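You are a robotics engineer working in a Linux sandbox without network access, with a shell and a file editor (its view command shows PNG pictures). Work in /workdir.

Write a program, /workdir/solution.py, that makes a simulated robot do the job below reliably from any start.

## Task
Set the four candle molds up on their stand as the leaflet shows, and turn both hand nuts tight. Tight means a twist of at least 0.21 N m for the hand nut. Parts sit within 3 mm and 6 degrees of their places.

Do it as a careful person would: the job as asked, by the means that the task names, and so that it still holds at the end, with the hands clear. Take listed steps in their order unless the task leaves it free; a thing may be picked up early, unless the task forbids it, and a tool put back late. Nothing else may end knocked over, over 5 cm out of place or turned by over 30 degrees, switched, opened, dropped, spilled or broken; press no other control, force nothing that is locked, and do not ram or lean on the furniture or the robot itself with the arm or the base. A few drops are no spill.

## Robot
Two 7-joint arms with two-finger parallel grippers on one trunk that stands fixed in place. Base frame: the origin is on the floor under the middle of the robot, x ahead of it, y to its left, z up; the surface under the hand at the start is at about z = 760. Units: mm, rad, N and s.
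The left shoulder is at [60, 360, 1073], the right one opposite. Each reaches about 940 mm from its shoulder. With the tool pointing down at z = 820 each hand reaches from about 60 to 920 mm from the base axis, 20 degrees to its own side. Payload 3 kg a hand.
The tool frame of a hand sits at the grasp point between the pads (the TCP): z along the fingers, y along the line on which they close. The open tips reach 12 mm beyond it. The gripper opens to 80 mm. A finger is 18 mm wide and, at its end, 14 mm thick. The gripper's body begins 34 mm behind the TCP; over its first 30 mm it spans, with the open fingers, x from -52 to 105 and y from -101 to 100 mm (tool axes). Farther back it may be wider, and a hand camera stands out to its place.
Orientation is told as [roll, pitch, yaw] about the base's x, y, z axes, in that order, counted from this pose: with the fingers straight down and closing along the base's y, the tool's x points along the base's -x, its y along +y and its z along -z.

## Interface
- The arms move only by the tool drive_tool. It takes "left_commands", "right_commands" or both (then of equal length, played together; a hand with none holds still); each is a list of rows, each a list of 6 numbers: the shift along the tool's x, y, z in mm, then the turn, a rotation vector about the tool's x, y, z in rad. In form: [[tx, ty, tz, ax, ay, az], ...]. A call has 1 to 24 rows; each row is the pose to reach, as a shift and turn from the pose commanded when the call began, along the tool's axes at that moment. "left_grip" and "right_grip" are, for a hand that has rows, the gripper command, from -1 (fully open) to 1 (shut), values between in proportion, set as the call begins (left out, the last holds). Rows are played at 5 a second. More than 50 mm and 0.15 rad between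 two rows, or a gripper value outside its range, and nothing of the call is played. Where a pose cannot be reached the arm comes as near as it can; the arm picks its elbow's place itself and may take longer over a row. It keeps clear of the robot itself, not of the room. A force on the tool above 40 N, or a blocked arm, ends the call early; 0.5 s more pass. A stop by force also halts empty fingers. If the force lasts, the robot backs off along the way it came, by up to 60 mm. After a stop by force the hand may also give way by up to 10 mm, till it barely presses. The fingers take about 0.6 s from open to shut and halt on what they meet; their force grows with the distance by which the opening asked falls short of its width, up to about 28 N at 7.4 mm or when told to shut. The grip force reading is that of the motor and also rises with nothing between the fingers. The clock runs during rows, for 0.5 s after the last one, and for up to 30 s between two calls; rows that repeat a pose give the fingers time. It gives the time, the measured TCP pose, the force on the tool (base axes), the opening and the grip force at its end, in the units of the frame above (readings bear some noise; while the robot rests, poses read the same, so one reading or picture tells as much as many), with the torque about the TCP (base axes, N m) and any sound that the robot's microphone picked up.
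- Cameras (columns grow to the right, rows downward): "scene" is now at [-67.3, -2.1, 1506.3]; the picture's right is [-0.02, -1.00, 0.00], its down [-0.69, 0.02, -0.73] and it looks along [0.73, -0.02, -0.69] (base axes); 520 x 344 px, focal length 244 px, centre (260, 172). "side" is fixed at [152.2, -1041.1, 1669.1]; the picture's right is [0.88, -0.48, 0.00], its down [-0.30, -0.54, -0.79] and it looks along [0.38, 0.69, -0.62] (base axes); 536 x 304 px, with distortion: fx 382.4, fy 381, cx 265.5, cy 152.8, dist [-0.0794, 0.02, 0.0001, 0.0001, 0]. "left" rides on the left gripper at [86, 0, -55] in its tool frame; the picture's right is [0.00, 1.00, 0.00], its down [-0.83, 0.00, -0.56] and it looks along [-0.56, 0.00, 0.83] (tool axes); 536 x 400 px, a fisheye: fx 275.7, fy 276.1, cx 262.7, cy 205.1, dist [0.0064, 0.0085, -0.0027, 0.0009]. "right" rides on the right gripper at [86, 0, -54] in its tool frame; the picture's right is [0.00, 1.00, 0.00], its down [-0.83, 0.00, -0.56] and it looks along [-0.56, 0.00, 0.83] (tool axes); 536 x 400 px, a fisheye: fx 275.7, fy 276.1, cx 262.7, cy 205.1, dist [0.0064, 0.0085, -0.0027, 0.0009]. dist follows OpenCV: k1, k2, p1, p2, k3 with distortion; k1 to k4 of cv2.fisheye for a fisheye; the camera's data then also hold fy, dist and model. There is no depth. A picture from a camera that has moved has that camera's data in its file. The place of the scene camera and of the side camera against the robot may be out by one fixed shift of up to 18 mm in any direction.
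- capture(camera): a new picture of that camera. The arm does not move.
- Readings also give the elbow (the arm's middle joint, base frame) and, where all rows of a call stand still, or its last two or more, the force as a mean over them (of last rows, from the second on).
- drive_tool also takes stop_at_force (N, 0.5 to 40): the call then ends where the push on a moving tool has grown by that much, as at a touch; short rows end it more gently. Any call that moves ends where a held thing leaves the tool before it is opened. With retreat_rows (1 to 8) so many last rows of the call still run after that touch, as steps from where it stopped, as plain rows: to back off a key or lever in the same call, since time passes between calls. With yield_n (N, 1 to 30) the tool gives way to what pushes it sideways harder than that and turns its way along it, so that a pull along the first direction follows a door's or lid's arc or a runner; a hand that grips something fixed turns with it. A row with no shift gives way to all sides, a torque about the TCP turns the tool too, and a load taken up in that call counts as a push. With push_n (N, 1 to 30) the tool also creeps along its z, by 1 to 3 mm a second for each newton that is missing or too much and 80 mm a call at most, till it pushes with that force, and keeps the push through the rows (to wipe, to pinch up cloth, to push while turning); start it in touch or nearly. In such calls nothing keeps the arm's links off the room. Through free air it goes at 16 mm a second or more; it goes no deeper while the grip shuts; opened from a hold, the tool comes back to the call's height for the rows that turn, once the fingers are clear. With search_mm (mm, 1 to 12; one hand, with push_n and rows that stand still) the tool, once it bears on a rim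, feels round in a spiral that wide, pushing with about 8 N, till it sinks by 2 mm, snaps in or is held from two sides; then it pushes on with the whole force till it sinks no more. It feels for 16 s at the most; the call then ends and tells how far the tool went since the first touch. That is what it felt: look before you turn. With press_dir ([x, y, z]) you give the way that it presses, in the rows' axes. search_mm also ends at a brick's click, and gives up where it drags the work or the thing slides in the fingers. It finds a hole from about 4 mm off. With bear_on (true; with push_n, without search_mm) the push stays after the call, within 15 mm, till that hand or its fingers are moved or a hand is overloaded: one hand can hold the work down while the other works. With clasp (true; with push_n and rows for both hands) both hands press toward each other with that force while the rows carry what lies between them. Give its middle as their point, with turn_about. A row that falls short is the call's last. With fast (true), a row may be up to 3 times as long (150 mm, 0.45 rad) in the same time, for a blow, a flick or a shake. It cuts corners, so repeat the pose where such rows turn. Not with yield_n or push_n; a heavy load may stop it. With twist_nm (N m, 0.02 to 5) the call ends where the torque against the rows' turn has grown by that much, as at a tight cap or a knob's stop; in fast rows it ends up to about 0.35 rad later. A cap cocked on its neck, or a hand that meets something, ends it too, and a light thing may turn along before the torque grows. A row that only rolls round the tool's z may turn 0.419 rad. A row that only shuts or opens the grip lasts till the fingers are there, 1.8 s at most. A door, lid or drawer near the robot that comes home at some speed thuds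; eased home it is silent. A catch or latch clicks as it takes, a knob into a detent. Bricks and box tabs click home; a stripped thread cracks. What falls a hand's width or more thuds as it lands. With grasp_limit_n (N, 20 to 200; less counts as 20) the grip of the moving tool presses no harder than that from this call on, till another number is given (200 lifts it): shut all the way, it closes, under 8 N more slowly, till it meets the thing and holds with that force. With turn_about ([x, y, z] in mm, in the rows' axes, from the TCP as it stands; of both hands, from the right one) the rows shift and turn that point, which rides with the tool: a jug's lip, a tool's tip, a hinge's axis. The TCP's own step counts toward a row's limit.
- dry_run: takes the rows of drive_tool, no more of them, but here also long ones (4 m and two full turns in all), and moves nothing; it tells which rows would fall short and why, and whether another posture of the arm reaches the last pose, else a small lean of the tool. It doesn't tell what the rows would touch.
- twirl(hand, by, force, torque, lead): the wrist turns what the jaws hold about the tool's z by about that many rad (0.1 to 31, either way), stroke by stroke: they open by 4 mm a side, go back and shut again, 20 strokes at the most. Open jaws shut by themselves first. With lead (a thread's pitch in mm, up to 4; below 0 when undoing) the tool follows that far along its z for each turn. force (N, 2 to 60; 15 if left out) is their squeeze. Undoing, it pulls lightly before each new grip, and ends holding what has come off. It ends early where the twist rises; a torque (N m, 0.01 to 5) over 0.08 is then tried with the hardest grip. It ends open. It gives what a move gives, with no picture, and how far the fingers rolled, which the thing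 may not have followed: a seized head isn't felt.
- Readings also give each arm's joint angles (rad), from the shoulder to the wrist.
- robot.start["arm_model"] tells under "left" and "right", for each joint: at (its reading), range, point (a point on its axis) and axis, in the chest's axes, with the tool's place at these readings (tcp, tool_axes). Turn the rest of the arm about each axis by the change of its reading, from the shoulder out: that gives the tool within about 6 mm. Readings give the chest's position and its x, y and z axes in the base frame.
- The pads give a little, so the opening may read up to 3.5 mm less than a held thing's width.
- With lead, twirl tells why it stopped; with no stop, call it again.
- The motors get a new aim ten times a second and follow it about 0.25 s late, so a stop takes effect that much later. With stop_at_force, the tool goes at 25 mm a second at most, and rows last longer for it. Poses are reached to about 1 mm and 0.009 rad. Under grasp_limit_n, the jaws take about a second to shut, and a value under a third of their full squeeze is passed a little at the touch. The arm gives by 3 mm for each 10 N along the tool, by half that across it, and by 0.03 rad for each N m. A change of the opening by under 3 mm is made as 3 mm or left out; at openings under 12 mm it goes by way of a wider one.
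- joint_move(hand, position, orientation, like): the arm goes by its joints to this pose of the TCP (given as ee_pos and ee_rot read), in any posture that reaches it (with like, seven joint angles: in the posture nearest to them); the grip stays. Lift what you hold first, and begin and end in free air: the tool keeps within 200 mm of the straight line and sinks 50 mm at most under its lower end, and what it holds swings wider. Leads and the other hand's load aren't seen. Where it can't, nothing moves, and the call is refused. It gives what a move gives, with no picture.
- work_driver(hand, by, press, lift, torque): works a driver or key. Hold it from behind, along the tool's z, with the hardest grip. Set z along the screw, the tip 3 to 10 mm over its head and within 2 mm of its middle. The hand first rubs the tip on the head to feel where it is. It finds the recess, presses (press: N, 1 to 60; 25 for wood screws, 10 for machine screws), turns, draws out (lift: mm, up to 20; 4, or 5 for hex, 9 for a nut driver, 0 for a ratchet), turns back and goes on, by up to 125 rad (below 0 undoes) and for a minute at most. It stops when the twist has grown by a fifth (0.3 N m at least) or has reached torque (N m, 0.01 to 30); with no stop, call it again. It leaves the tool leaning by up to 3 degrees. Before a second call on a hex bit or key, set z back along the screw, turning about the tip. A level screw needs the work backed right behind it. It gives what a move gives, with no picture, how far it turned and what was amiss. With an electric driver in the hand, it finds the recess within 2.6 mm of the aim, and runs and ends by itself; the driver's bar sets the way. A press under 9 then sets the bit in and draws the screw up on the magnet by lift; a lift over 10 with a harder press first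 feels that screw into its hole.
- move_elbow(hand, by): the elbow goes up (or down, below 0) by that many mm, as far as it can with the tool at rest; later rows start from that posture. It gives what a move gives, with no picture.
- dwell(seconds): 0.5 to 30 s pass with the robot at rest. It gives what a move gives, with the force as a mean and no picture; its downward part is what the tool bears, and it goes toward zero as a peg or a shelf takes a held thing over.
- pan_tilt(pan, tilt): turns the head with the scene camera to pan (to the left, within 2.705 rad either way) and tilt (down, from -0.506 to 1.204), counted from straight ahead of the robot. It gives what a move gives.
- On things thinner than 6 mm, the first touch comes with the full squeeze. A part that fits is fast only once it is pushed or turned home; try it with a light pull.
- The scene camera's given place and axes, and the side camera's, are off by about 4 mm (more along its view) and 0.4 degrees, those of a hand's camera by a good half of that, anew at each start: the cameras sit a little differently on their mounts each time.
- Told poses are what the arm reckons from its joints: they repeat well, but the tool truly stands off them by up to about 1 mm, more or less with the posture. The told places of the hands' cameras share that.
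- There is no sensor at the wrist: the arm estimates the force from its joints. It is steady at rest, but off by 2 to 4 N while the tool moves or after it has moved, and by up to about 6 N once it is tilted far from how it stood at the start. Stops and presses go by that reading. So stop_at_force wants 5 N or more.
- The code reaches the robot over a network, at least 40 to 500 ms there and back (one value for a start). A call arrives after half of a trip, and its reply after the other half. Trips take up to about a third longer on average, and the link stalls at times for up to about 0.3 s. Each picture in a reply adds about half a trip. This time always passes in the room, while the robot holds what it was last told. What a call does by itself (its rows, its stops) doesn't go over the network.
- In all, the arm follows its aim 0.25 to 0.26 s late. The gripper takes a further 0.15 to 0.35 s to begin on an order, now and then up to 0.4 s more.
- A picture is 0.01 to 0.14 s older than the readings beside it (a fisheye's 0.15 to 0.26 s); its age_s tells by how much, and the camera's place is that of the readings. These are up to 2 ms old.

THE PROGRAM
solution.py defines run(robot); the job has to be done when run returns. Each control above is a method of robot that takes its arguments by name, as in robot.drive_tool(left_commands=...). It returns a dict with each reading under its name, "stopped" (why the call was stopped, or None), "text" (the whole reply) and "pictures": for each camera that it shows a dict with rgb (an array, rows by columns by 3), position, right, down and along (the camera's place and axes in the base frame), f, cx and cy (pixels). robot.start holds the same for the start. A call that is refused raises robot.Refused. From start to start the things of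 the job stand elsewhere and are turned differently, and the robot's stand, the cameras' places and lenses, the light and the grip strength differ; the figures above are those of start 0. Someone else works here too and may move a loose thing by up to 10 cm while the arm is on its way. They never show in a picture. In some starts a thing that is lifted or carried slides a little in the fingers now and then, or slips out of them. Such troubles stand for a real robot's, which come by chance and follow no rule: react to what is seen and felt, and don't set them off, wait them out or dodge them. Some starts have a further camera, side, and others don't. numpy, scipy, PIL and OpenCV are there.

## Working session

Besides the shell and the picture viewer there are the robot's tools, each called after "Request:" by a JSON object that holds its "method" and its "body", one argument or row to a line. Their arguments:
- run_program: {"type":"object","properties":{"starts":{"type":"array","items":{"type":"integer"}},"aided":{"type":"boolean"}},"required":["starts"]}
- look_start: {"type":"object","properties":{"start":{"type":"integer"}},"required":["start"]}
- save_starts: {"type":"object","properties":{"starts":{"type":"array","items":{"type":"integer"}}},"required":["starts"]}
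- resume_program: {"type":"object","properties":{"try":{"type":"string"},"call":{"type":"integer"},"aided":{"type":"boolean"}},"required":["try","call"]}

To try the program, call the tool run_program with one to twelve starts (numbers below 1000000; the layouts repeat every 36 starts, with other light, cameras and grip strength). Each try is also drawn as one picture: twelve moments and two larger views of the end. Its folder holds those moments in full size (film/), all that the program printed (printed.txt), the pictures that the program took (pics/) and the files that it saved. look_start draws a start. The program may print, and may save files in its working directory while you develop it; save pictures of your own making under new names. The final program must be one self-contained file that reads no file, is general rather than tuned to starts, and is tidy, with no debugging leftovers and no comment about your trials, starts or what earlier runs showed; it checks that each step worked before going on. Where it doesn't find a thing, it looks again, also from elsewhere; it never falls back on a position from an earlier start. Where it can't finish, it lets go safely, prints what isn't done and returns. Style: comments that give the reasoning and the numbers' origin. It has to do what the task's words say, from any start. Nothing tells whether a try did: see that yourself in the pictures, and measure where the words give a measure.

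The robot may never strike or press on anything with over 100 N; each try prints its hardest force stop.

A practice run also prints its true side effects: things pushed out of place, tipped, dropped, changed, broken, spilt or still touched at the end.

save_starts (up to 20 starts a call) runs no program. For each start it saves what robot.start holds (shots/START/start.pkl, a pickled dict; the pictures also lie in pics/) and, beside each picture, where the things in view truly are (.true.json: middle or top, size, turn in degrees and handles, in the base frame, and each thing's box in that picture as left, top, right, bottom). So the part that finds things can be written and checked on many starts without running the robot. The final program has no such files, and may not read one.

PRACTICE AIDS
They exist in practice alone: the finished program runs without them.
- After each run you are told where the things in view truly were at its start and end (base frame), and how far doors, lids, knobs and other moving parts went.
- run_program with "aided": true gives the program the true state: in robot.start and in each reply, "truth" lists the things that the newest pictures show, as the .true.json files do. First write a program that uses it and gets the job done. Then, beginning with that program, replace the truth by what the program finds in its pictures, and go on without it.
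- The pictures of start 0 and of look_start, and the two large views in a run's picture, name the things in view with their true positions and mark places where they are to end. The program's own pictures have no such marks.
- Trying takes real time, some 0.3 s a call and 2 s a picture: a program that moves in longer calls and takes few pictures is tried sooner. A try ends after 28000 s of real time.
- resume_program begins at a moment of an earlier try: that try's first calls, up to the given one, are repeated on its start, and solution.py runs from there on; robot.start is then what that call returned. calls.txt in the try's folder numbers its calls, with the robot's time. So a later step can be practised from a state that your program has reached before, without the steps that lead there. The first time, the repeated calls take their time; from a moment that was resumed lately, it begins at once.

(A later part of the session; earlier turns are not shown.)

View /workdir/start0/pics/000_left.png

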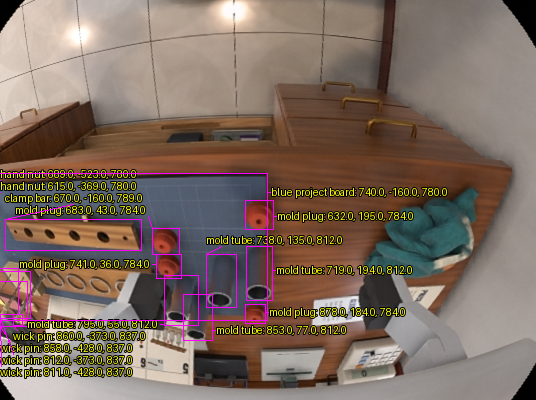

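```bash
cd /workdir && ls && md5sum solution.py final_031.py && diff -r src src_031; wc -l src/*.py
```

```text
a.txt
b.txt
cam.py
dbg.py
dev_exp.py
dev_log.py
dev_survey.py
ed.py
ends031.png
final_031.py
lay.py
lib0.py
lib1.py
measure_pins.py
mk.py
o.png
pics
rt.py
runs
rv.py
shots
solution.py
src
src_019
src_021
src_022
src_030
src_031
src_036
start0
t1.py
t10.py
t11.py
t12.py
t13.py
t14.py
t15.py
t16.py
t17.py
t18.py
t19.py
t2.py
t20.py
t21.py
t22.py
t23.py
t24.py
t25.py
t26.py
t27.py
t28.py
t29.py
t3.py
t30.py
t31.py
t32.py
t33.py
t34.py
t35.py
t36.py
t37.py
t38.py
t39.py
t4.py
t40.py
t41.py
t42.py
t43.py
t44.py
t5.py
t6.py
t7.py
t8.py
t9.py
v
c0b892d9d4a48e4f7c4c74d090007349  solution.py
c0b892d9d4a48e4f7c4c74d090007349  final_031.py
diff -r src/g_job.py src_031/g_job.py
554c554
<         grip, done, down = scene.seat("nut", y).inv() @ pose, False, NUT_DOWN
---
>         grip, done = scene.seat("nut", y).inv() @ pose, False
560,565c560,561
<             # A nut has 7.5 mm to go at the most. What is measured beyond that is the view's
<             # error, and would have a nut that is only to be run down press on the bar.
<             height = scene.placed["nut", y].p[2]
<             down = max(down, height - (SEAT["nut"] - NUT_DOWN))
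<             over = height - down
<             if over < 2.5 and (done or not tight):
---
>             over = scene.placed["nut", y].p[2] - NUT_DOWN
>             if over < 2 and (done or not tight):
  182 src/a_geom.py
  280 src/b_fit.py
  161 src/c_hand.py
  112 src/d_find.py
  161 src/e_plan.py
  202 src/f_scene.py
  626 src/g_job.py
 1724 total
```

```bash
cd /workdir && cat src/g_job.py
```

```text
# ---------------------------------------------------------------------------
# The job
# ---------------------------------------------------------------------------
# Where each hand looks from, as (shift from the stand, yaw, lean). The right one covers the
# stand, the pins and the nuts, the left one the plugs and tubes. Both see the stand from
# several sides, which tells how their cameras sit.
SURVEY = {
    "right": [((-40, 0, 200), 0, 0), ((-30, -30, 190), 90, -10), ((-10, 60, 190), 180, -25),
              ((-20, -200, 200), 170, -20), ((-110, -330, 200), 160, -10),
              ((0, -250, 200), 60, 0)],
    "left": [((-30, 300, 200), -180, -25), ((-120, 220, 200), -180, -15),
             ((-40, 160, 200), -110, -10), ((-70, 180, 200), -20, 0)],
}
HELD_GAP = {"plug": (22, 33), "pin": (9, 15), "tube": (32, 39), "bar": (44, 51), "nut": (27, 35)}
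# Where to try when a part meets the rim of its place: steps along and across the camera's view,
# and their size in mm, which is about the play that the place leaves.
NUDGES = np.array([(0, 0), (0, 0), (1, 0), (-1, 0), (0, 1), (0, -1), (2, 0), (-2, 0)])
PLAY = {"plug": 1.5, "pin": 3.5, "tube": 1.5, "bar": 1.2, "nut": 1.2}
PITCH = 1.25       # mm, of the M8 studs
# N m to ask for, try by try. The wrist only estimates the twist, so these lie well over the
# 0.21 of the task; the pads slip on the nut at 0.3 to 0.4, so a weak grip needs the lower one.
TWISTS = (0.35, 0.35, 0.35, 0.27, 0.27)
PARK_CLEAR = 165.0  # from a parked hand to the other one's fence: half a hand, and a wrist
MAX_TROUBLES = 7    # at one stage of the job; a fallen part may need a push or two and a regrasp


class Move:
    """A planned carry: to a place on the stand, or with place None to a free spot."""

    def __init__(self, cost, hand, part, frame, take, put, place=None):
        self.cost, self.hand, self.part, self.put, self.place = cost, hand, part, put, place
        self.frame, self.grip = frame, frame.inv() @ take


class Job:
    def __init__(self, robot):
        self.robot, self.scene = robot, Scene()
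        self.right, self.left = Hand(robot, "right"), Hand(robot, "left")
        self.right.fence, self.left.fence = 185, -265
        self.hand = self.left     # the one at work; the other is parked
        self.load = None          # the part that it holds, in the tool's frame
        self.taken_from = self.taken_as = None     # its pose at the pick: on the desk, and held
        self.calibrated = False
        # A nut that is tightened alone levers the bar's far end up. So one is only run down,
        # then both are tightened, and the first of them is tried once more.
        self.nut_turns = [(STUD_Y[0], False), (STUD_Y[1], True), (STUD_Y[0], True),
                          (STUD_Y[1], True)]

    # -- Getting about ------------------------------------------------------
    def lowest(self, R):
        """How far below the TCP the hand and its load reach when it is turned so."""
        points = [hand_skin(self.hand.gap)]
        if self.load:
            points.append(part_skin(self.load.kind, self.load.frame, 8.0))
        return -(np.vstack(points) @ R[2]).min()

    def aloft(self, pose, *turned):
        """The pose, at the height at which everything passes 20 mm over the tallest things."""
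        floor = DESK_Z + BOARD[2] if self.scene.stand is None else self.scene.stand.p[2]
        z = floor + RACK_TOP + 20 + max(self.lowest(f.R) for f in (pose,) + turned)
        return self.hand.within(pose.moved(max(0.0, z - pose.p[2]) * Z), 3)

    def fly(self, goal):
        """Goes up, across and down to the goal; near either end it keeps to the vertical."""
        start, rise = self.hand.aim, RISE[self.load.kind] if self.load else 40
        ends = []
        for end, other in ((start, goal), (goal, start)):
            top = self.aloft(end, other)
            climb, drawn_in = top.p[2] - end.p[2], np.linalg.norm((top.p - end.p)[:2]) > 1
            corners = [end.moved(rise * Z)] if drawn_in and climb > rise else []
            ends.append(corners + [top] if climb > 1 else [])
        self.hand.move(*ends[0], *ends[1][::-1], goal)

    def park(self):
        """Takes the hand high up to its side. Kept ahead, the left elbow stays off the wall."""
        if self.hand is self.left:
            self.fly(Frame((660, self.right.fence + PARK_CLEAR, 1200), tool_axes(-90)))
        else:
            self.fly(Frame((560, self.left.fence - PARK_CLEAR, 1200), tool_axes(90)))

    def use(self, hand):
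        if hand is not self.hand:
            self.park()
            self.hand = hand

    def look_from(self, point, yaw, lean):
        try:
            self.fly(self.hand.within(Frame(point, tool_axes(yaw, lean)), 15))
        except Trouble:      # an arm that only falls short still takes a useful picture
            if self.hand.stopped:
                raise
        return self.hand.look()

    # -- Looking ------------------------------------------------------------
    def find_stand(self):
        """Looks over the middle of the desk first, then to either side."""
        views = []
        for y in (-170, -30, -310) if self.hand is self.right else (-30, -130, 100):
            views.append(self.look_from((680, y, 1040), 0, -10))
            if self.scene.find_stand(views):
                return views
        raise Trouble("the stand was not found")

    def survey(self):
        """Finds the stand, the board and every part that is not yet in its place."""
        scene = self.scene
        scene.loose = []
        self.use(self.right)
        self.hand.grip(80)
        views = self.find_stand()
        centre = scene.stand.p if scene.board is None else scene.board.out((60, 0, BOARD[2]))
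        for hand in (self.right, self.left):
            self.use(hand)
            hand.grip(80)
            own = [self.look_from(centre + shift, *turned) for shift, *turned in SURVEY[hand.side]]
            own = views + own if hand is self.right else own
            if not self.calibrated:
                self.calibrate(own)
            views = own if hand is self.right else views + own
        self.calibrated = True
        if scene.board is None:
            scene.find_board(views)
            self.right.fence = scene.board.p[1] + BOARD[1] + 10
            self.left.wall = scene.board.p[1] + WALL
        step = scene.step()
        near = {y: nearest_views(views, scene.seat(step, y).out(HEIGHT[step] / 2 * Z))
                for y in (scene.open_places(step) if step else ())}
        near = {y: near[y] for y in near if not scene.see_placed(near[y], step, y)}
        for raised in (False, True):      # tall things first, as they hide the low ones
            doubts = [(kind, found) for kind in ("pin", "tube", "bar", "plug", "nut")
                      for found in scene.search(views, kind, raised)]
            for kind, found in doubts:
                if scene.missing(kind) > 0 and scene.has_room(kind, found.frame, 6):
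                    self.inspect(Part(kind, found.frame), raised)
        for y in near:
            if scene.missing(step) > 0:
                scene.see_stuck(near[y], step, y)

    def calibrate(self, views):
        """The camera sits up to 3 mm off its told place. The right hand's view sets the stand."""
        first = self.hand is self.right
        free = freedom((6, 6, 4), (0, 0, 2)) if first else freedom((0.7, 0.7, 0.7), (0, 0, 0.1))
        found = fit(views, "stand", self.scene.stand, free, windows=(8, 6, 4, 2.5, 2, 2),
                    mount=Frame())
        if found.score < 0.5:
            raise Trouble("the stand is not where it was seen")
        self.hand.mount = found.mount
        for view in views:
            view.eye = view.told @ found.mount
        if first:
            self.scene.stand = found.frame

    def inspect(self, part, raised):
        """Looks at a tipped or doubtful part from three sides, and lists it if it is real."""
        scene, point = self.scene, part.middle + 100 * Z
        self.use(max((self.right, self.left), key=lambda hand: hand.slack(point, -Z)))
        hand, clutter, views = self.hand, Clutter(scene.things()), []
        hand.grip(80)
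        for roll, lean in ((-90, 0), (0, 0), (130, -15)):
            yaw = hand.sign * roll - hand.roll(point, DOWN)
            pose = hand.within(Frame(point, tool_axes(yaw, lean)), 10)
            while clutter.clearance(hand, pose.p[None], pose.R[None], 80)[0] < 20:
                pose = hand.within(pose.moved(15 * Z), 10)
            self.fly(pose)
            views.append(hand.look())
        spot = Frame((*part.middle[:2], scene.stand.p[2] + 20 * raised), rot_z(part.frame.yaw))
        starts = [part.frame]
        if part.kind in ("plug", "nut"):
            starts += resting_poses(part.kind, spot, False) + resting_poses(part.kind, spot, True)
        found = best_pose(views, part.kind, starts, scene.things())
        # The arm's postures disagree by up to 1 mm, so each picture is scored by itself. Chance
        # edges of other things bring a merit of up to 35, a real part one of 50 to 160.
        play = freedom((0.7, 0.7, 0.7))
        if sum(fit([view], part.kind, found.frame, play, scene.things(), (3, 2)).merit
               for view in views) > 40:
            scene.claim(part.kind, found.frame)

    def see_load(self, view):
        """Measures the part in the fingers, where it may have slid since the pick."""
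        kind, held = self.load.kind, self.taken_as
        self.check_grip()
        if kind == "pin":      # the camera sees its sideways lean; the other is known from the pick
            leans = [Frame(held.p * [1, 0, 1] + tip * Y, turn(swing_to(
                held.R[:, 2], unit(held.R[:, 2] * [115, 0, 115] + (knob - tip) * Y))) @ held.R)
                for knob in (-0.5, 0, 0.5) for tip in np.arange(-8, 8.1, 0.4)]
            self.load.frame = max(leans, key=lambda f: rod_contrast(view, view.tool @ f))
            return
        # The grip flattens a rubber plug to the jaws' opening.
        flat = np.diag([1, min(1, view.gap / 29.7) if kind == "plug" else 1, 1])
        start = view.tool @ Frame(R=flat) @ held
        # Between the pads a part can only slide, mostly downward, and turn about the closing line.
        spin = 1.0 if kind == "bar" else 0.1
        firm = freedom((0.4, 0.4, 0.4), (0.1, 0.15, spin), view.tool.R)
        slid = freedom((1.5, 0.3, 1.5), (0.1, 2.0, spin), view.tool.R)
        fits = [fit([view], kind, start.moved(-down * Z), free, pivot=held.into(3.5 * Z)[2])
                for down, free in [(0, firm)] + [(down, slid) for down in (0, 3, 6, 10)]]
        fits[0].merit += 0.07 * fits[0].count      # in doubt it has not slid
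        found = max(fits, key=lambda f: f.merit)
        if found.score > 0.55:
            turned = found.frame.R @ np.linalg.inv(start.R)
            self.load.frame = view.tool.inv() @ Frame(found.frame.p, turned @ view.tool.R @ held.R)

    def check_grip(self):
        low, high = HELD_GAP[self.load.kind]
        if not low < self.hand.gap < high:
            raise Trouble(f"the {self.load.kind} is not in the fingers (opening {self.hand.gap})")

    # -- Choosing the next move -----------------------------------------------
    def takes(self, hand, part, leans, without=()):
        """Yields (lean, cost, the part's frame, the tool's pose). A tube has two like ends."""
        clutter, frames = Clutter(self.scene.things(part, *without)), [part.frame]
        if part.kind == "tube" and part.frame.tilt > 45:
            frames.append(part.frame @ Frame(TUBE_H * Z, turn(np.pi * X)))
        for frame in frames:
            for lean, (cost, pose) in ways_to_take(hand, part.kind, frame, clutter, leans).items():
                yield lean, cost + 2 * (hand is not self.hand), frame, pose

    def puts(self, hands, kind, seats, leans, but=None):
        """All ways onto {place: seat}, as (cost, hand, place, lean, pose), the cheapest first."""
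        clutter = Clutter(self.scene.things(but))
        ways = [(cost + 3 * abs(lean) * (kind == "nut"), hand, place, lean, pose)
                for hand in hands for place, seat in seats.items() for lean, (cost, pose) in
                ways_to_put(hand, kind, seat, clutter, leans).items()]
        return sorted(ways, key=lambda way: way[0])

    def moves_to_stand(self, kind):
        """Costs count from the cheapest way to put a part there, as that cannot be avoided."""
        scene, leans = self.scene, leans_for(kind, True)
        seats = {y: scene.seat(kind, y) for y in scene.open_places(kind)}
        puts = self.puts((self.right, self.left), kind, seats, leans)
        return [Move(cost + put_cost - puts[0][0], hand, part, frame, take, put, y)
                for hand in (self.right, self.left) if any(way[1] is hand for way in puts)
                for part in scene.loose if part.kind == kind
                for lean, cost, frame, take in self.takes(hand, part, leans)
                for put_cost, put_hand, y, put_lean, put in puts
                if put_hand is hand and put_lean == lean]

    def free_spots(self, clutter, near, shun=np.zeros((0, 3))):
        """A few places on the board with room round them, best where both hands reach."""
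        cells = np.mgrid[-120:61:15, -320:321:15].reshape(2, -1).T
        points = self.scene.board.out(np.c_[cells, np.full(len(cells), BOARD[2])])
        taken = np.vstack([clutter.points, shun])
        low = cKDTree(taken[:, :2]).query(points[:, :2])[0]
        tall = cKDTree(taken[taken[:, 2] > points[0, 2] + 35, :2]).query(points[:, :2])[0]
        reach = np.minimum(*(hand.slack(points + 30 * Z, -Z) for hand in (self.right, self.left)))
        worth = (np.minimum(low, 50) + np.minimum(tall, 110) + 0.5 * np.minimum(reach, 20)
                 - 0.05 * np.linalg.norm(points - near, axis=1))
        worth[low < 30] = -np.inf
        found = []
        while len(found) < 3 and np.isfinite(worth.max()):
            found.append(Frame(points[np.argmax(worth)]))
            worth[np.linalg.norm(points - found[-1].p, axis=1) < 60] = -np.inf
        return found

    def moves_aside(self, part, *shun):
        """Moves that stand a part up at a free spot; a low one may be let go leaning.

        A nut that lies upside down is laid on its side first, as no wrist turns it right over.
        """
        if part.kind not in STANDS_UP or part.moves > 2:
            return []
        over = part.kind == "nut" and part.frame.tilt > 150
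        least, most = (89, 91) if over else (0, STANDS_UP[part.kind])
        spots = dict(enumerate(self.free_spots(Clutter(self.scene.things()), part.middle, *shun)))
        moves = []
        for hand in (self.right, self.left):
            takes = list(self.takes(hand, part, LEANS + 180 * over))
            puts = self.puts([hand], part.kind, spots, LEANS, part) if takes else []
            moves += [Move(cost + put_cost + 0.5 * abs(wrap(lean - put_lean)) + 15 * part.moves,
                           hand, part, frame, take, put)
< truncated lines 273-303 >
...in parts for move in self.moves_aside(part)]
        if not moves or cheapest(moves).cost > 35:
            moves += self.moves_to_make_room(parts)
        aside = cheapest(moves)
        if direct and (not aside or direct.cost < aside.cost + 25):
            return direct
        return aside

    def pushes(self, part):
        """Yields (cost, hand, start, shift) for pushes after which a hand can take the part."""
        clutter, hands = Clutter(self.scene.things(part)), (self.right, self.left)
        axis = part.frame.R[:, 2 if part.frame.tilt > 45 else 0]
        for heading in np.degrees(np.arctan2(axis[1], axis[0])) + np.arange(0, 360, 90):
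            for hand in hands:
                ways = list(ways_to_push(hand, part.kind, part.frame, heading, clutter))
                for cost, start, shift in ways[:1:-3]:
                    there = Part(part.kind, part.frame.moved(shift - RUN_UP * unit(shift)))
                    takes = [take[1] for h in hands for take in self.takes(h, there, LEANS, [part])]
                    if takes:
                        yield cost + min(takes) + 0.03 * np.linalg.norm(shift), hand, start, shift

    # -- Handling -------------------------------------------------------------
    def take(self, move):
        """Picks the part up, measuring it three times on the way down."""
        hand, scene, part, views = self.hand, self.scene, move.part, []

        def measure():
            views.append(hand.look())
            scene.follow(part, views)
            return part.frame @ move.grip

        part.frame = move.frame
        self.fly(self.aloft(part.frame @ move.grip))
        hand.grip(WIDTH[part.kind] + OPEN_BY)
        self.fly(measure().moved(35 * Z))
        pose = measure()
        if hand.feel(pose.moved(25 * Z), pose, force=10):
            raise Trouble(f"the fingers met something on the way to a {part.kind}")
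        if np.linalg.norm(measure().p - pose.p) > 3:
            raise Trouble(f"a {part.kind} has shifted between the fingers")
        hand.grip(0)
        # The pads draw the part into their middle plane.
        held = hand.pose.inv() @ part.frame
        axis = held.R[:, 2]
        held = Frame(held.p * [1, 0, 1], turn(swing_to(axis, unit(axis * [1, 0, 1]))) @ held.R)
        self.load = Part(part.kind, held, part.hole)
        self.load.moves, self.taken_from, self.taken_as = part.moves, part.frame, held
        scene.loose.remove(part)
        self.check_grip()
        hand.move(pose.moved(30 * Z), step=15)

    def holding(self, seat, pose, height):
        """The tool's pose, near the given one, that holds the load upright over a seat."""
        R = pose.R @ self.load.frame.R
        R = turn(swing_to(R[:, 2], Z)) @ R
        if self.load.kind == "bar":
            R = rot_z(wrap(seat.yaw - Frame(R=R).yaw, 180)) @ R
        return Frame(seat.p + height * Z, R) @ self.load.frame.inv()

    def insert(self, y, pose):
        """Sets the load into its place. Where it meets a rim, it looks again and tries beside."""
        hand, scene, kind = self.hand, self.scene, self.load.kind
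        depth = MOUTH[kind] - SEAT[kind]

        def at(height, nudge=(0, 0)):
            across = rot_z(pose.yaw) @ (*nudge, 0)
            return self.holding(scene.seat(kind, y).moved(across), pose, height)

        def measure(view):
            in_hand = [(kind, view.tool @ self.load.frame)]
            scene.follow_stand([view], in_hand)
            if kind in ("pin", "tube"):
                scene.see_placed([view], "plug", y, in_hand)

        def height():
            self.check_grip()
            return (hand.pose @ self.load.frame).p[2] - scene.seat(kind, y).p[2]

        # The load is measured high up: near its place, shadows and mirrorings bend its outline.
        # The bar would hide the stand, so it waits beside it.
        over = self.aloft(self.holding(self.taken_from, pose, 0) if kind == "bar" else at(0))
        for nudge in NUDGES * PLAY[kind]:
            self.fly(over)
            view = hand.look()
            self.see_load(view)
            measure(view)
            self.fly(at(RACK_TOP + 8 - SEAT[kind] if kind in ("tube", "bar") else depth + 8))
            if kind == "tube" and hand.feel(at(depth + 8), force=8):
                raise Trouble("the tube met something on its way over the pin")
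            if kind != "bar":
                measure(hand.look())
            start = height()
            hand.feel(at(start - 3, nudge), at(-4, nudge), force=6)
            for force in (12, 18):      # past the rim, but wedged
                if 0.8 < height() < depth - 0.5:
                    hand.feel(hand.aim.moved(-12 * Z), force=force)
            if height() < 0.4 * depth:
                return
            hand.move(hand.aim.moved((start - height()) * Z), step=15)
        raise Trouble(f"the {kind} does not go into its place")

    def let_go(self):
        self.hand.grip(WIDTH[self.load.kind] + 8)
        self.load = None
        self.hand.move(self.hand.aim.moved(40 * Z), step=20)

    def lower(self, pose):
        """Lowers the load till it touches down under this pose, and lets it go."""
        low = part_skin(self.load.kind, pose @ self.load.frame, 4.0)[:, 2].min()
        pose = pose.moved((self.scene.stand.p[2] - low) * Z)
        self.fly(pose.moved(22 * Z))
        self.check_grip()
        self.hand.feel(pose.moved(-5 * Z), force=5)
        self.let_go()

    def set_aside(self, pose):
        """Stands the load on the board, and finds it again when it is free."""
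        scene, load = self.scene, self.load
        self.lower(pose)
        spot = Frame((*Part(load.kind, pose @ load.frame).middle[:2], scene.stand.p[2]))
        starts = [start.moved((dx, dy, 0)) for start in resting_poses(load.kind, spot, False)
                  for dx, dy in ((0, 0), (6, 0), (-6, 0), (0, 6), (0, -6))]
        found = best_pose([self.hand.look()], load.kind, starts, scene.things())
        if found.score < 0.7:
            raise Trouble(f"the {load.kind} does not stand where it was set down")
        scene.loose.append(Part(load.kind, Frame((*found.frame.p[:2], spot.p[2]), found.frame.R)))
        scene.loose[-1].moves = load.moves + 1

    def ways_down(self, seats):
        """The ways onto these seats for the load, leaning in the fingers as it does now."""
        axis = self.load.frame.R[:, 2]
        lean = np.degrees(np.arctan2(-axis[0], -axis[2]))
        return self.puts([self.hand], self.load.kind, seats, [lean])

    def carry(self, kind):
        """Takes a part of this kind to the stand, or moves one that helps toward that."""
        move = self.next_move(kind)
        if move is None:
            self.push_clear(kind)
            raise Trouble(f"no {kind} was found that a hand can take to the stand")
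        scene, y = self.scene, move.place
        self.use(move.hand)
        self.take(move)
        if y is None:
            return self.set_aside(move.put)
        try:
            self.insert(y, move.put)
        except Trouble as trouble:      # with the part still in hand, the stand may have moved
            self.check_grip()
            print("Trying again:", trouble)
            self.find_stand()
            ways = self.ways_down({y: scene.seat(kind, y) for y in scene.open_places(kind)})
            if not ways:
                raise
            _, _, y, _, pose = ways[0]
            self.insert(y, pose)
        self.let_go()
        if kind == "plug" and not self.in_place(kind, y):
            self.press_home(y)
        self.check_place(kind, y)

    def press_home(self, y):
        """Presses a plug that sits cocked in its ring down with the shut fingertips."""
        hand, start, skin = self.hand, self.hand.aim, hand_skin(0)
        tips = start.out(skin[skin[:, 2] > 11])
        edge = tips[tips[:, 2] < tips[:, 2].min() + 1].mean(0)
        pose = start.moved(self.scene.seat("plug", y).out(PLUG_H * Z) - edge)
        hand.grip(0)
        hand.feel(pose.moved(15 * Z), pose.moved(-4 * Z), force=10)
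        hand.move(start, step=15)
        hand.grip(WIDTH["plug"] + OPEN_BY)

    def push_clear(self, kind):
        """The last resort for a part that has fallen where no grasp fits."""
        pushes = [push for part in self.scene.loose if part.kind == kind
                  for push in self.pushes(part)]
        if pushes:
            _, hand, start, shift = min(pushes, key=lambda push: push[0])
            self.use(hand)
            hand.grip(0)
            self.fly(start.moved(40 * Z))
            if not hand.feel(start, force=8):
                hand.feel(start.moved(shift), force=8)
            hand.move(hand.aim.moved(40 * Z - 5 * unit(shift)), step=15)

    def in_place(self, kind, y):
        view = self.hand.look()
        self.scene.placed.pop((kind, y), None)
        self.scene.follow_stand([view], [(kind, self.scene.seat(kind, y))])
        return self.scene.see_placed([view], kind, y)

    def check_place(self, kind, y):
        if not self.in_place(kind, y):
            raise Trouble(f"the {kind} is not seen in its place")

    def twirl(self, by, twist):
        """Turns the nut between the fingers; tells whether the twist rose that high."""
        hand = self.hand
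        while by > 1:
            reply = self.robot.twirl(hand=hand.side, by=float(min(by, 31)), force=20, torque=twist,
                                     lead=PITCH)
            hand.read(reply)
            hand.aim = hand.pose
            if hand.stopped:
                return "torque" in hand.stopped
            by -= max(reply["fingers rolled"], 1)
        return False

    def ways_to_stud(self, y):
        return self.puts((self.right, self.left), "nut", {y: self.scene.seat("nut", y)},
                         leans_for("nut", True), ("nut", y))

    def draw_stand_near(self):
        """Pulls the rack by its bar toward the robot, till upright hands about reach both studs.

        They stand at the end of the arms' reach, and a hard grip on a nut can shift the stand.
        """
        scene, hands = self.scene, (self.right, self.left)
        studs = scene.stand.out([(0, y, STUD_TOP + 10) for y in STUD_Y])
        short = -np.maximum(*(hand.slack(studs, -Z) for hand in hands)).min()
        ways = self.puts(hands, "bar", {0.0: scene.seat("bar", 0.0)}, LEANS, ("bar", 0.0))
        if short < 0 or not ways:
            raise Trouble("no hand reaches a stud")
        _, hand, _, _, pose = ways[0]
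        grip = scene.seat("bar", 0.0).inv() @ pose
        self.use(hand)
        self.fly(pose.moved(RISE["bar"] * Z))
        hand.grip(WIDTH["bar"] + OPEN_BY)
        self.check_place("bar", 0.0)
        pose = scene.stand @ scene.placed["bar", 0.0] @ grip
        if hand.feel(pose.moved(25 * Z), pose, force=10):
            raise Trouble("the fingers met something on the way to the bar")
        hand.grip(0)
        try:      # 2 mm of lift keeps the stand from wedging under the hand as it tips
            hand.feel(pose.moved(2 * Z), pose.moved(2 * Z - short * X), force=15)
        finally:
            hand.grip(WIDTH["bar"] + OPEN_BY)
        hand.move(hand.aim.moved(RISE["bar"] * Z), step=15)
        self.find_stand()

    def turn_nut(self, y, tight):
        """Turns a nut tight, or only runs it down to about a millimetre over the bar."""
        scene = self.scene

        def seat():
            return scene.stand @ Frame((0, y, scene.placed["nut", y].p[2]))

        ways = self.ways_to_stud(y)
        if not ways:
            raise Trouble("no hand reaches a nut on its stud")
        _, hand, _, _, pose = ways[0]
        grip, done, down = scene.seat("nut", y).inv() @ pose, False, NUT_DOWN
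        self.use(hand)
        for twist in TWISTS + (None,):
            self.fly((seat() @ grip).moved(RISE["nut"] * Z))
            hand.grip(WIDTH["nut"] + OPEN_BY)
            self.check_place("nut", y)
            # A nut has 7.5 mm to go at the most. What is measured beyond that is the view's
            # error, and would have a nut that is only to be run down press on the bar.
            height = scene.placed["nut", y].p[2]
            down = max(down, height - (SEAT["nut"] - NUT_DOWN))
            over = height - down
            if over < 2.5 and (done or not tight):
                return
            if twist is None:
                raise Trouble("a nut does not come down tight")
            if hand.feel((seat() @ grip).moved(20 * Z), seat() @ grip, force=10):
                raise Trouble("the fingers met something on the way to a nut")
            done = self.twirl((over + (3 if tight else -1)) / PITCH * 2 * np.pi, twist)
            hand.move(hand.aim.moved(RISE["nut"] * Z), step=15)

    def free_hand(self):
        """Gets the hand up and empty. A bar goes back on its rests, the rest to a free spot."""
        hand = self.hand
        try:
            self.fly(self.aloft(hand.aim))
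        except Trouble:      # the way straight up is barred: rise toward the shoulder
            hand.move(self.aloft(hand.aim.moved(80 * unit(hand.shoulder - hand.aim.p))))
        if self.load and hand.gap > 5:
            seats = [self.taken_from] if self.load.kind == "bar" else self.free_spots(
                Clutter(self.scene.things()), hand.aim.p)
            ways = self.ways_down(dict(enumerate(seats)))
            as_held = hand.aim.moved(seats[0].p - (hand.aim @ self.load.frame).p)
            self.lower(ways[0][-1] if ways else hand.within(as_held, 5))
        self.load = None

    def do_next(self):
        step = self.scene.step()
        if step in ("nut", None) and not all(self.ways_to_stud(y) for y in STUD_Y):
            self.draw_stand_near()
        if step:
            self.carry(step)
        else:
            self.turn_nut(*self.nut_turns[0])
            self.nut_turns.pop(0)

    def stage(self):
        return len(self.scene.placed), len(self.nut_turns)

    def work(self):
        """After any trouble the hand is emptied and the whole desk is looked over anew."""
        troubles, lost = [], True
        while self.nut_turns and troubles.count(self.stage()) < MAX_TROUBLES:
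            try:
                if lost:
                    self.free_hand()
                    self.survey()
                    lost = False
                self.do_next()
            except (Trouble, self.robot.Refused) as trouble:
                print("Looking again:", trouble)
                troubles, lost = troubles + [self.stage()], True
        try:
            self.free_hand()
            self.park()
        except (Trouble, self.robot.Refused) as trouble:
            print("The hand is not parked:", trouble)
        undone = [f"{len(self.scene.open_places(kind))} {kind}(s) not in place" for kind in STEPS
                  if self.scene.open_places(kind)] + ["the nuts not tight"] * bool(self.nut_turns)
        print("Not done: " + ", ".join(undone) if undone else "Done.")


def run(robot):
    Job(robot).work()
```

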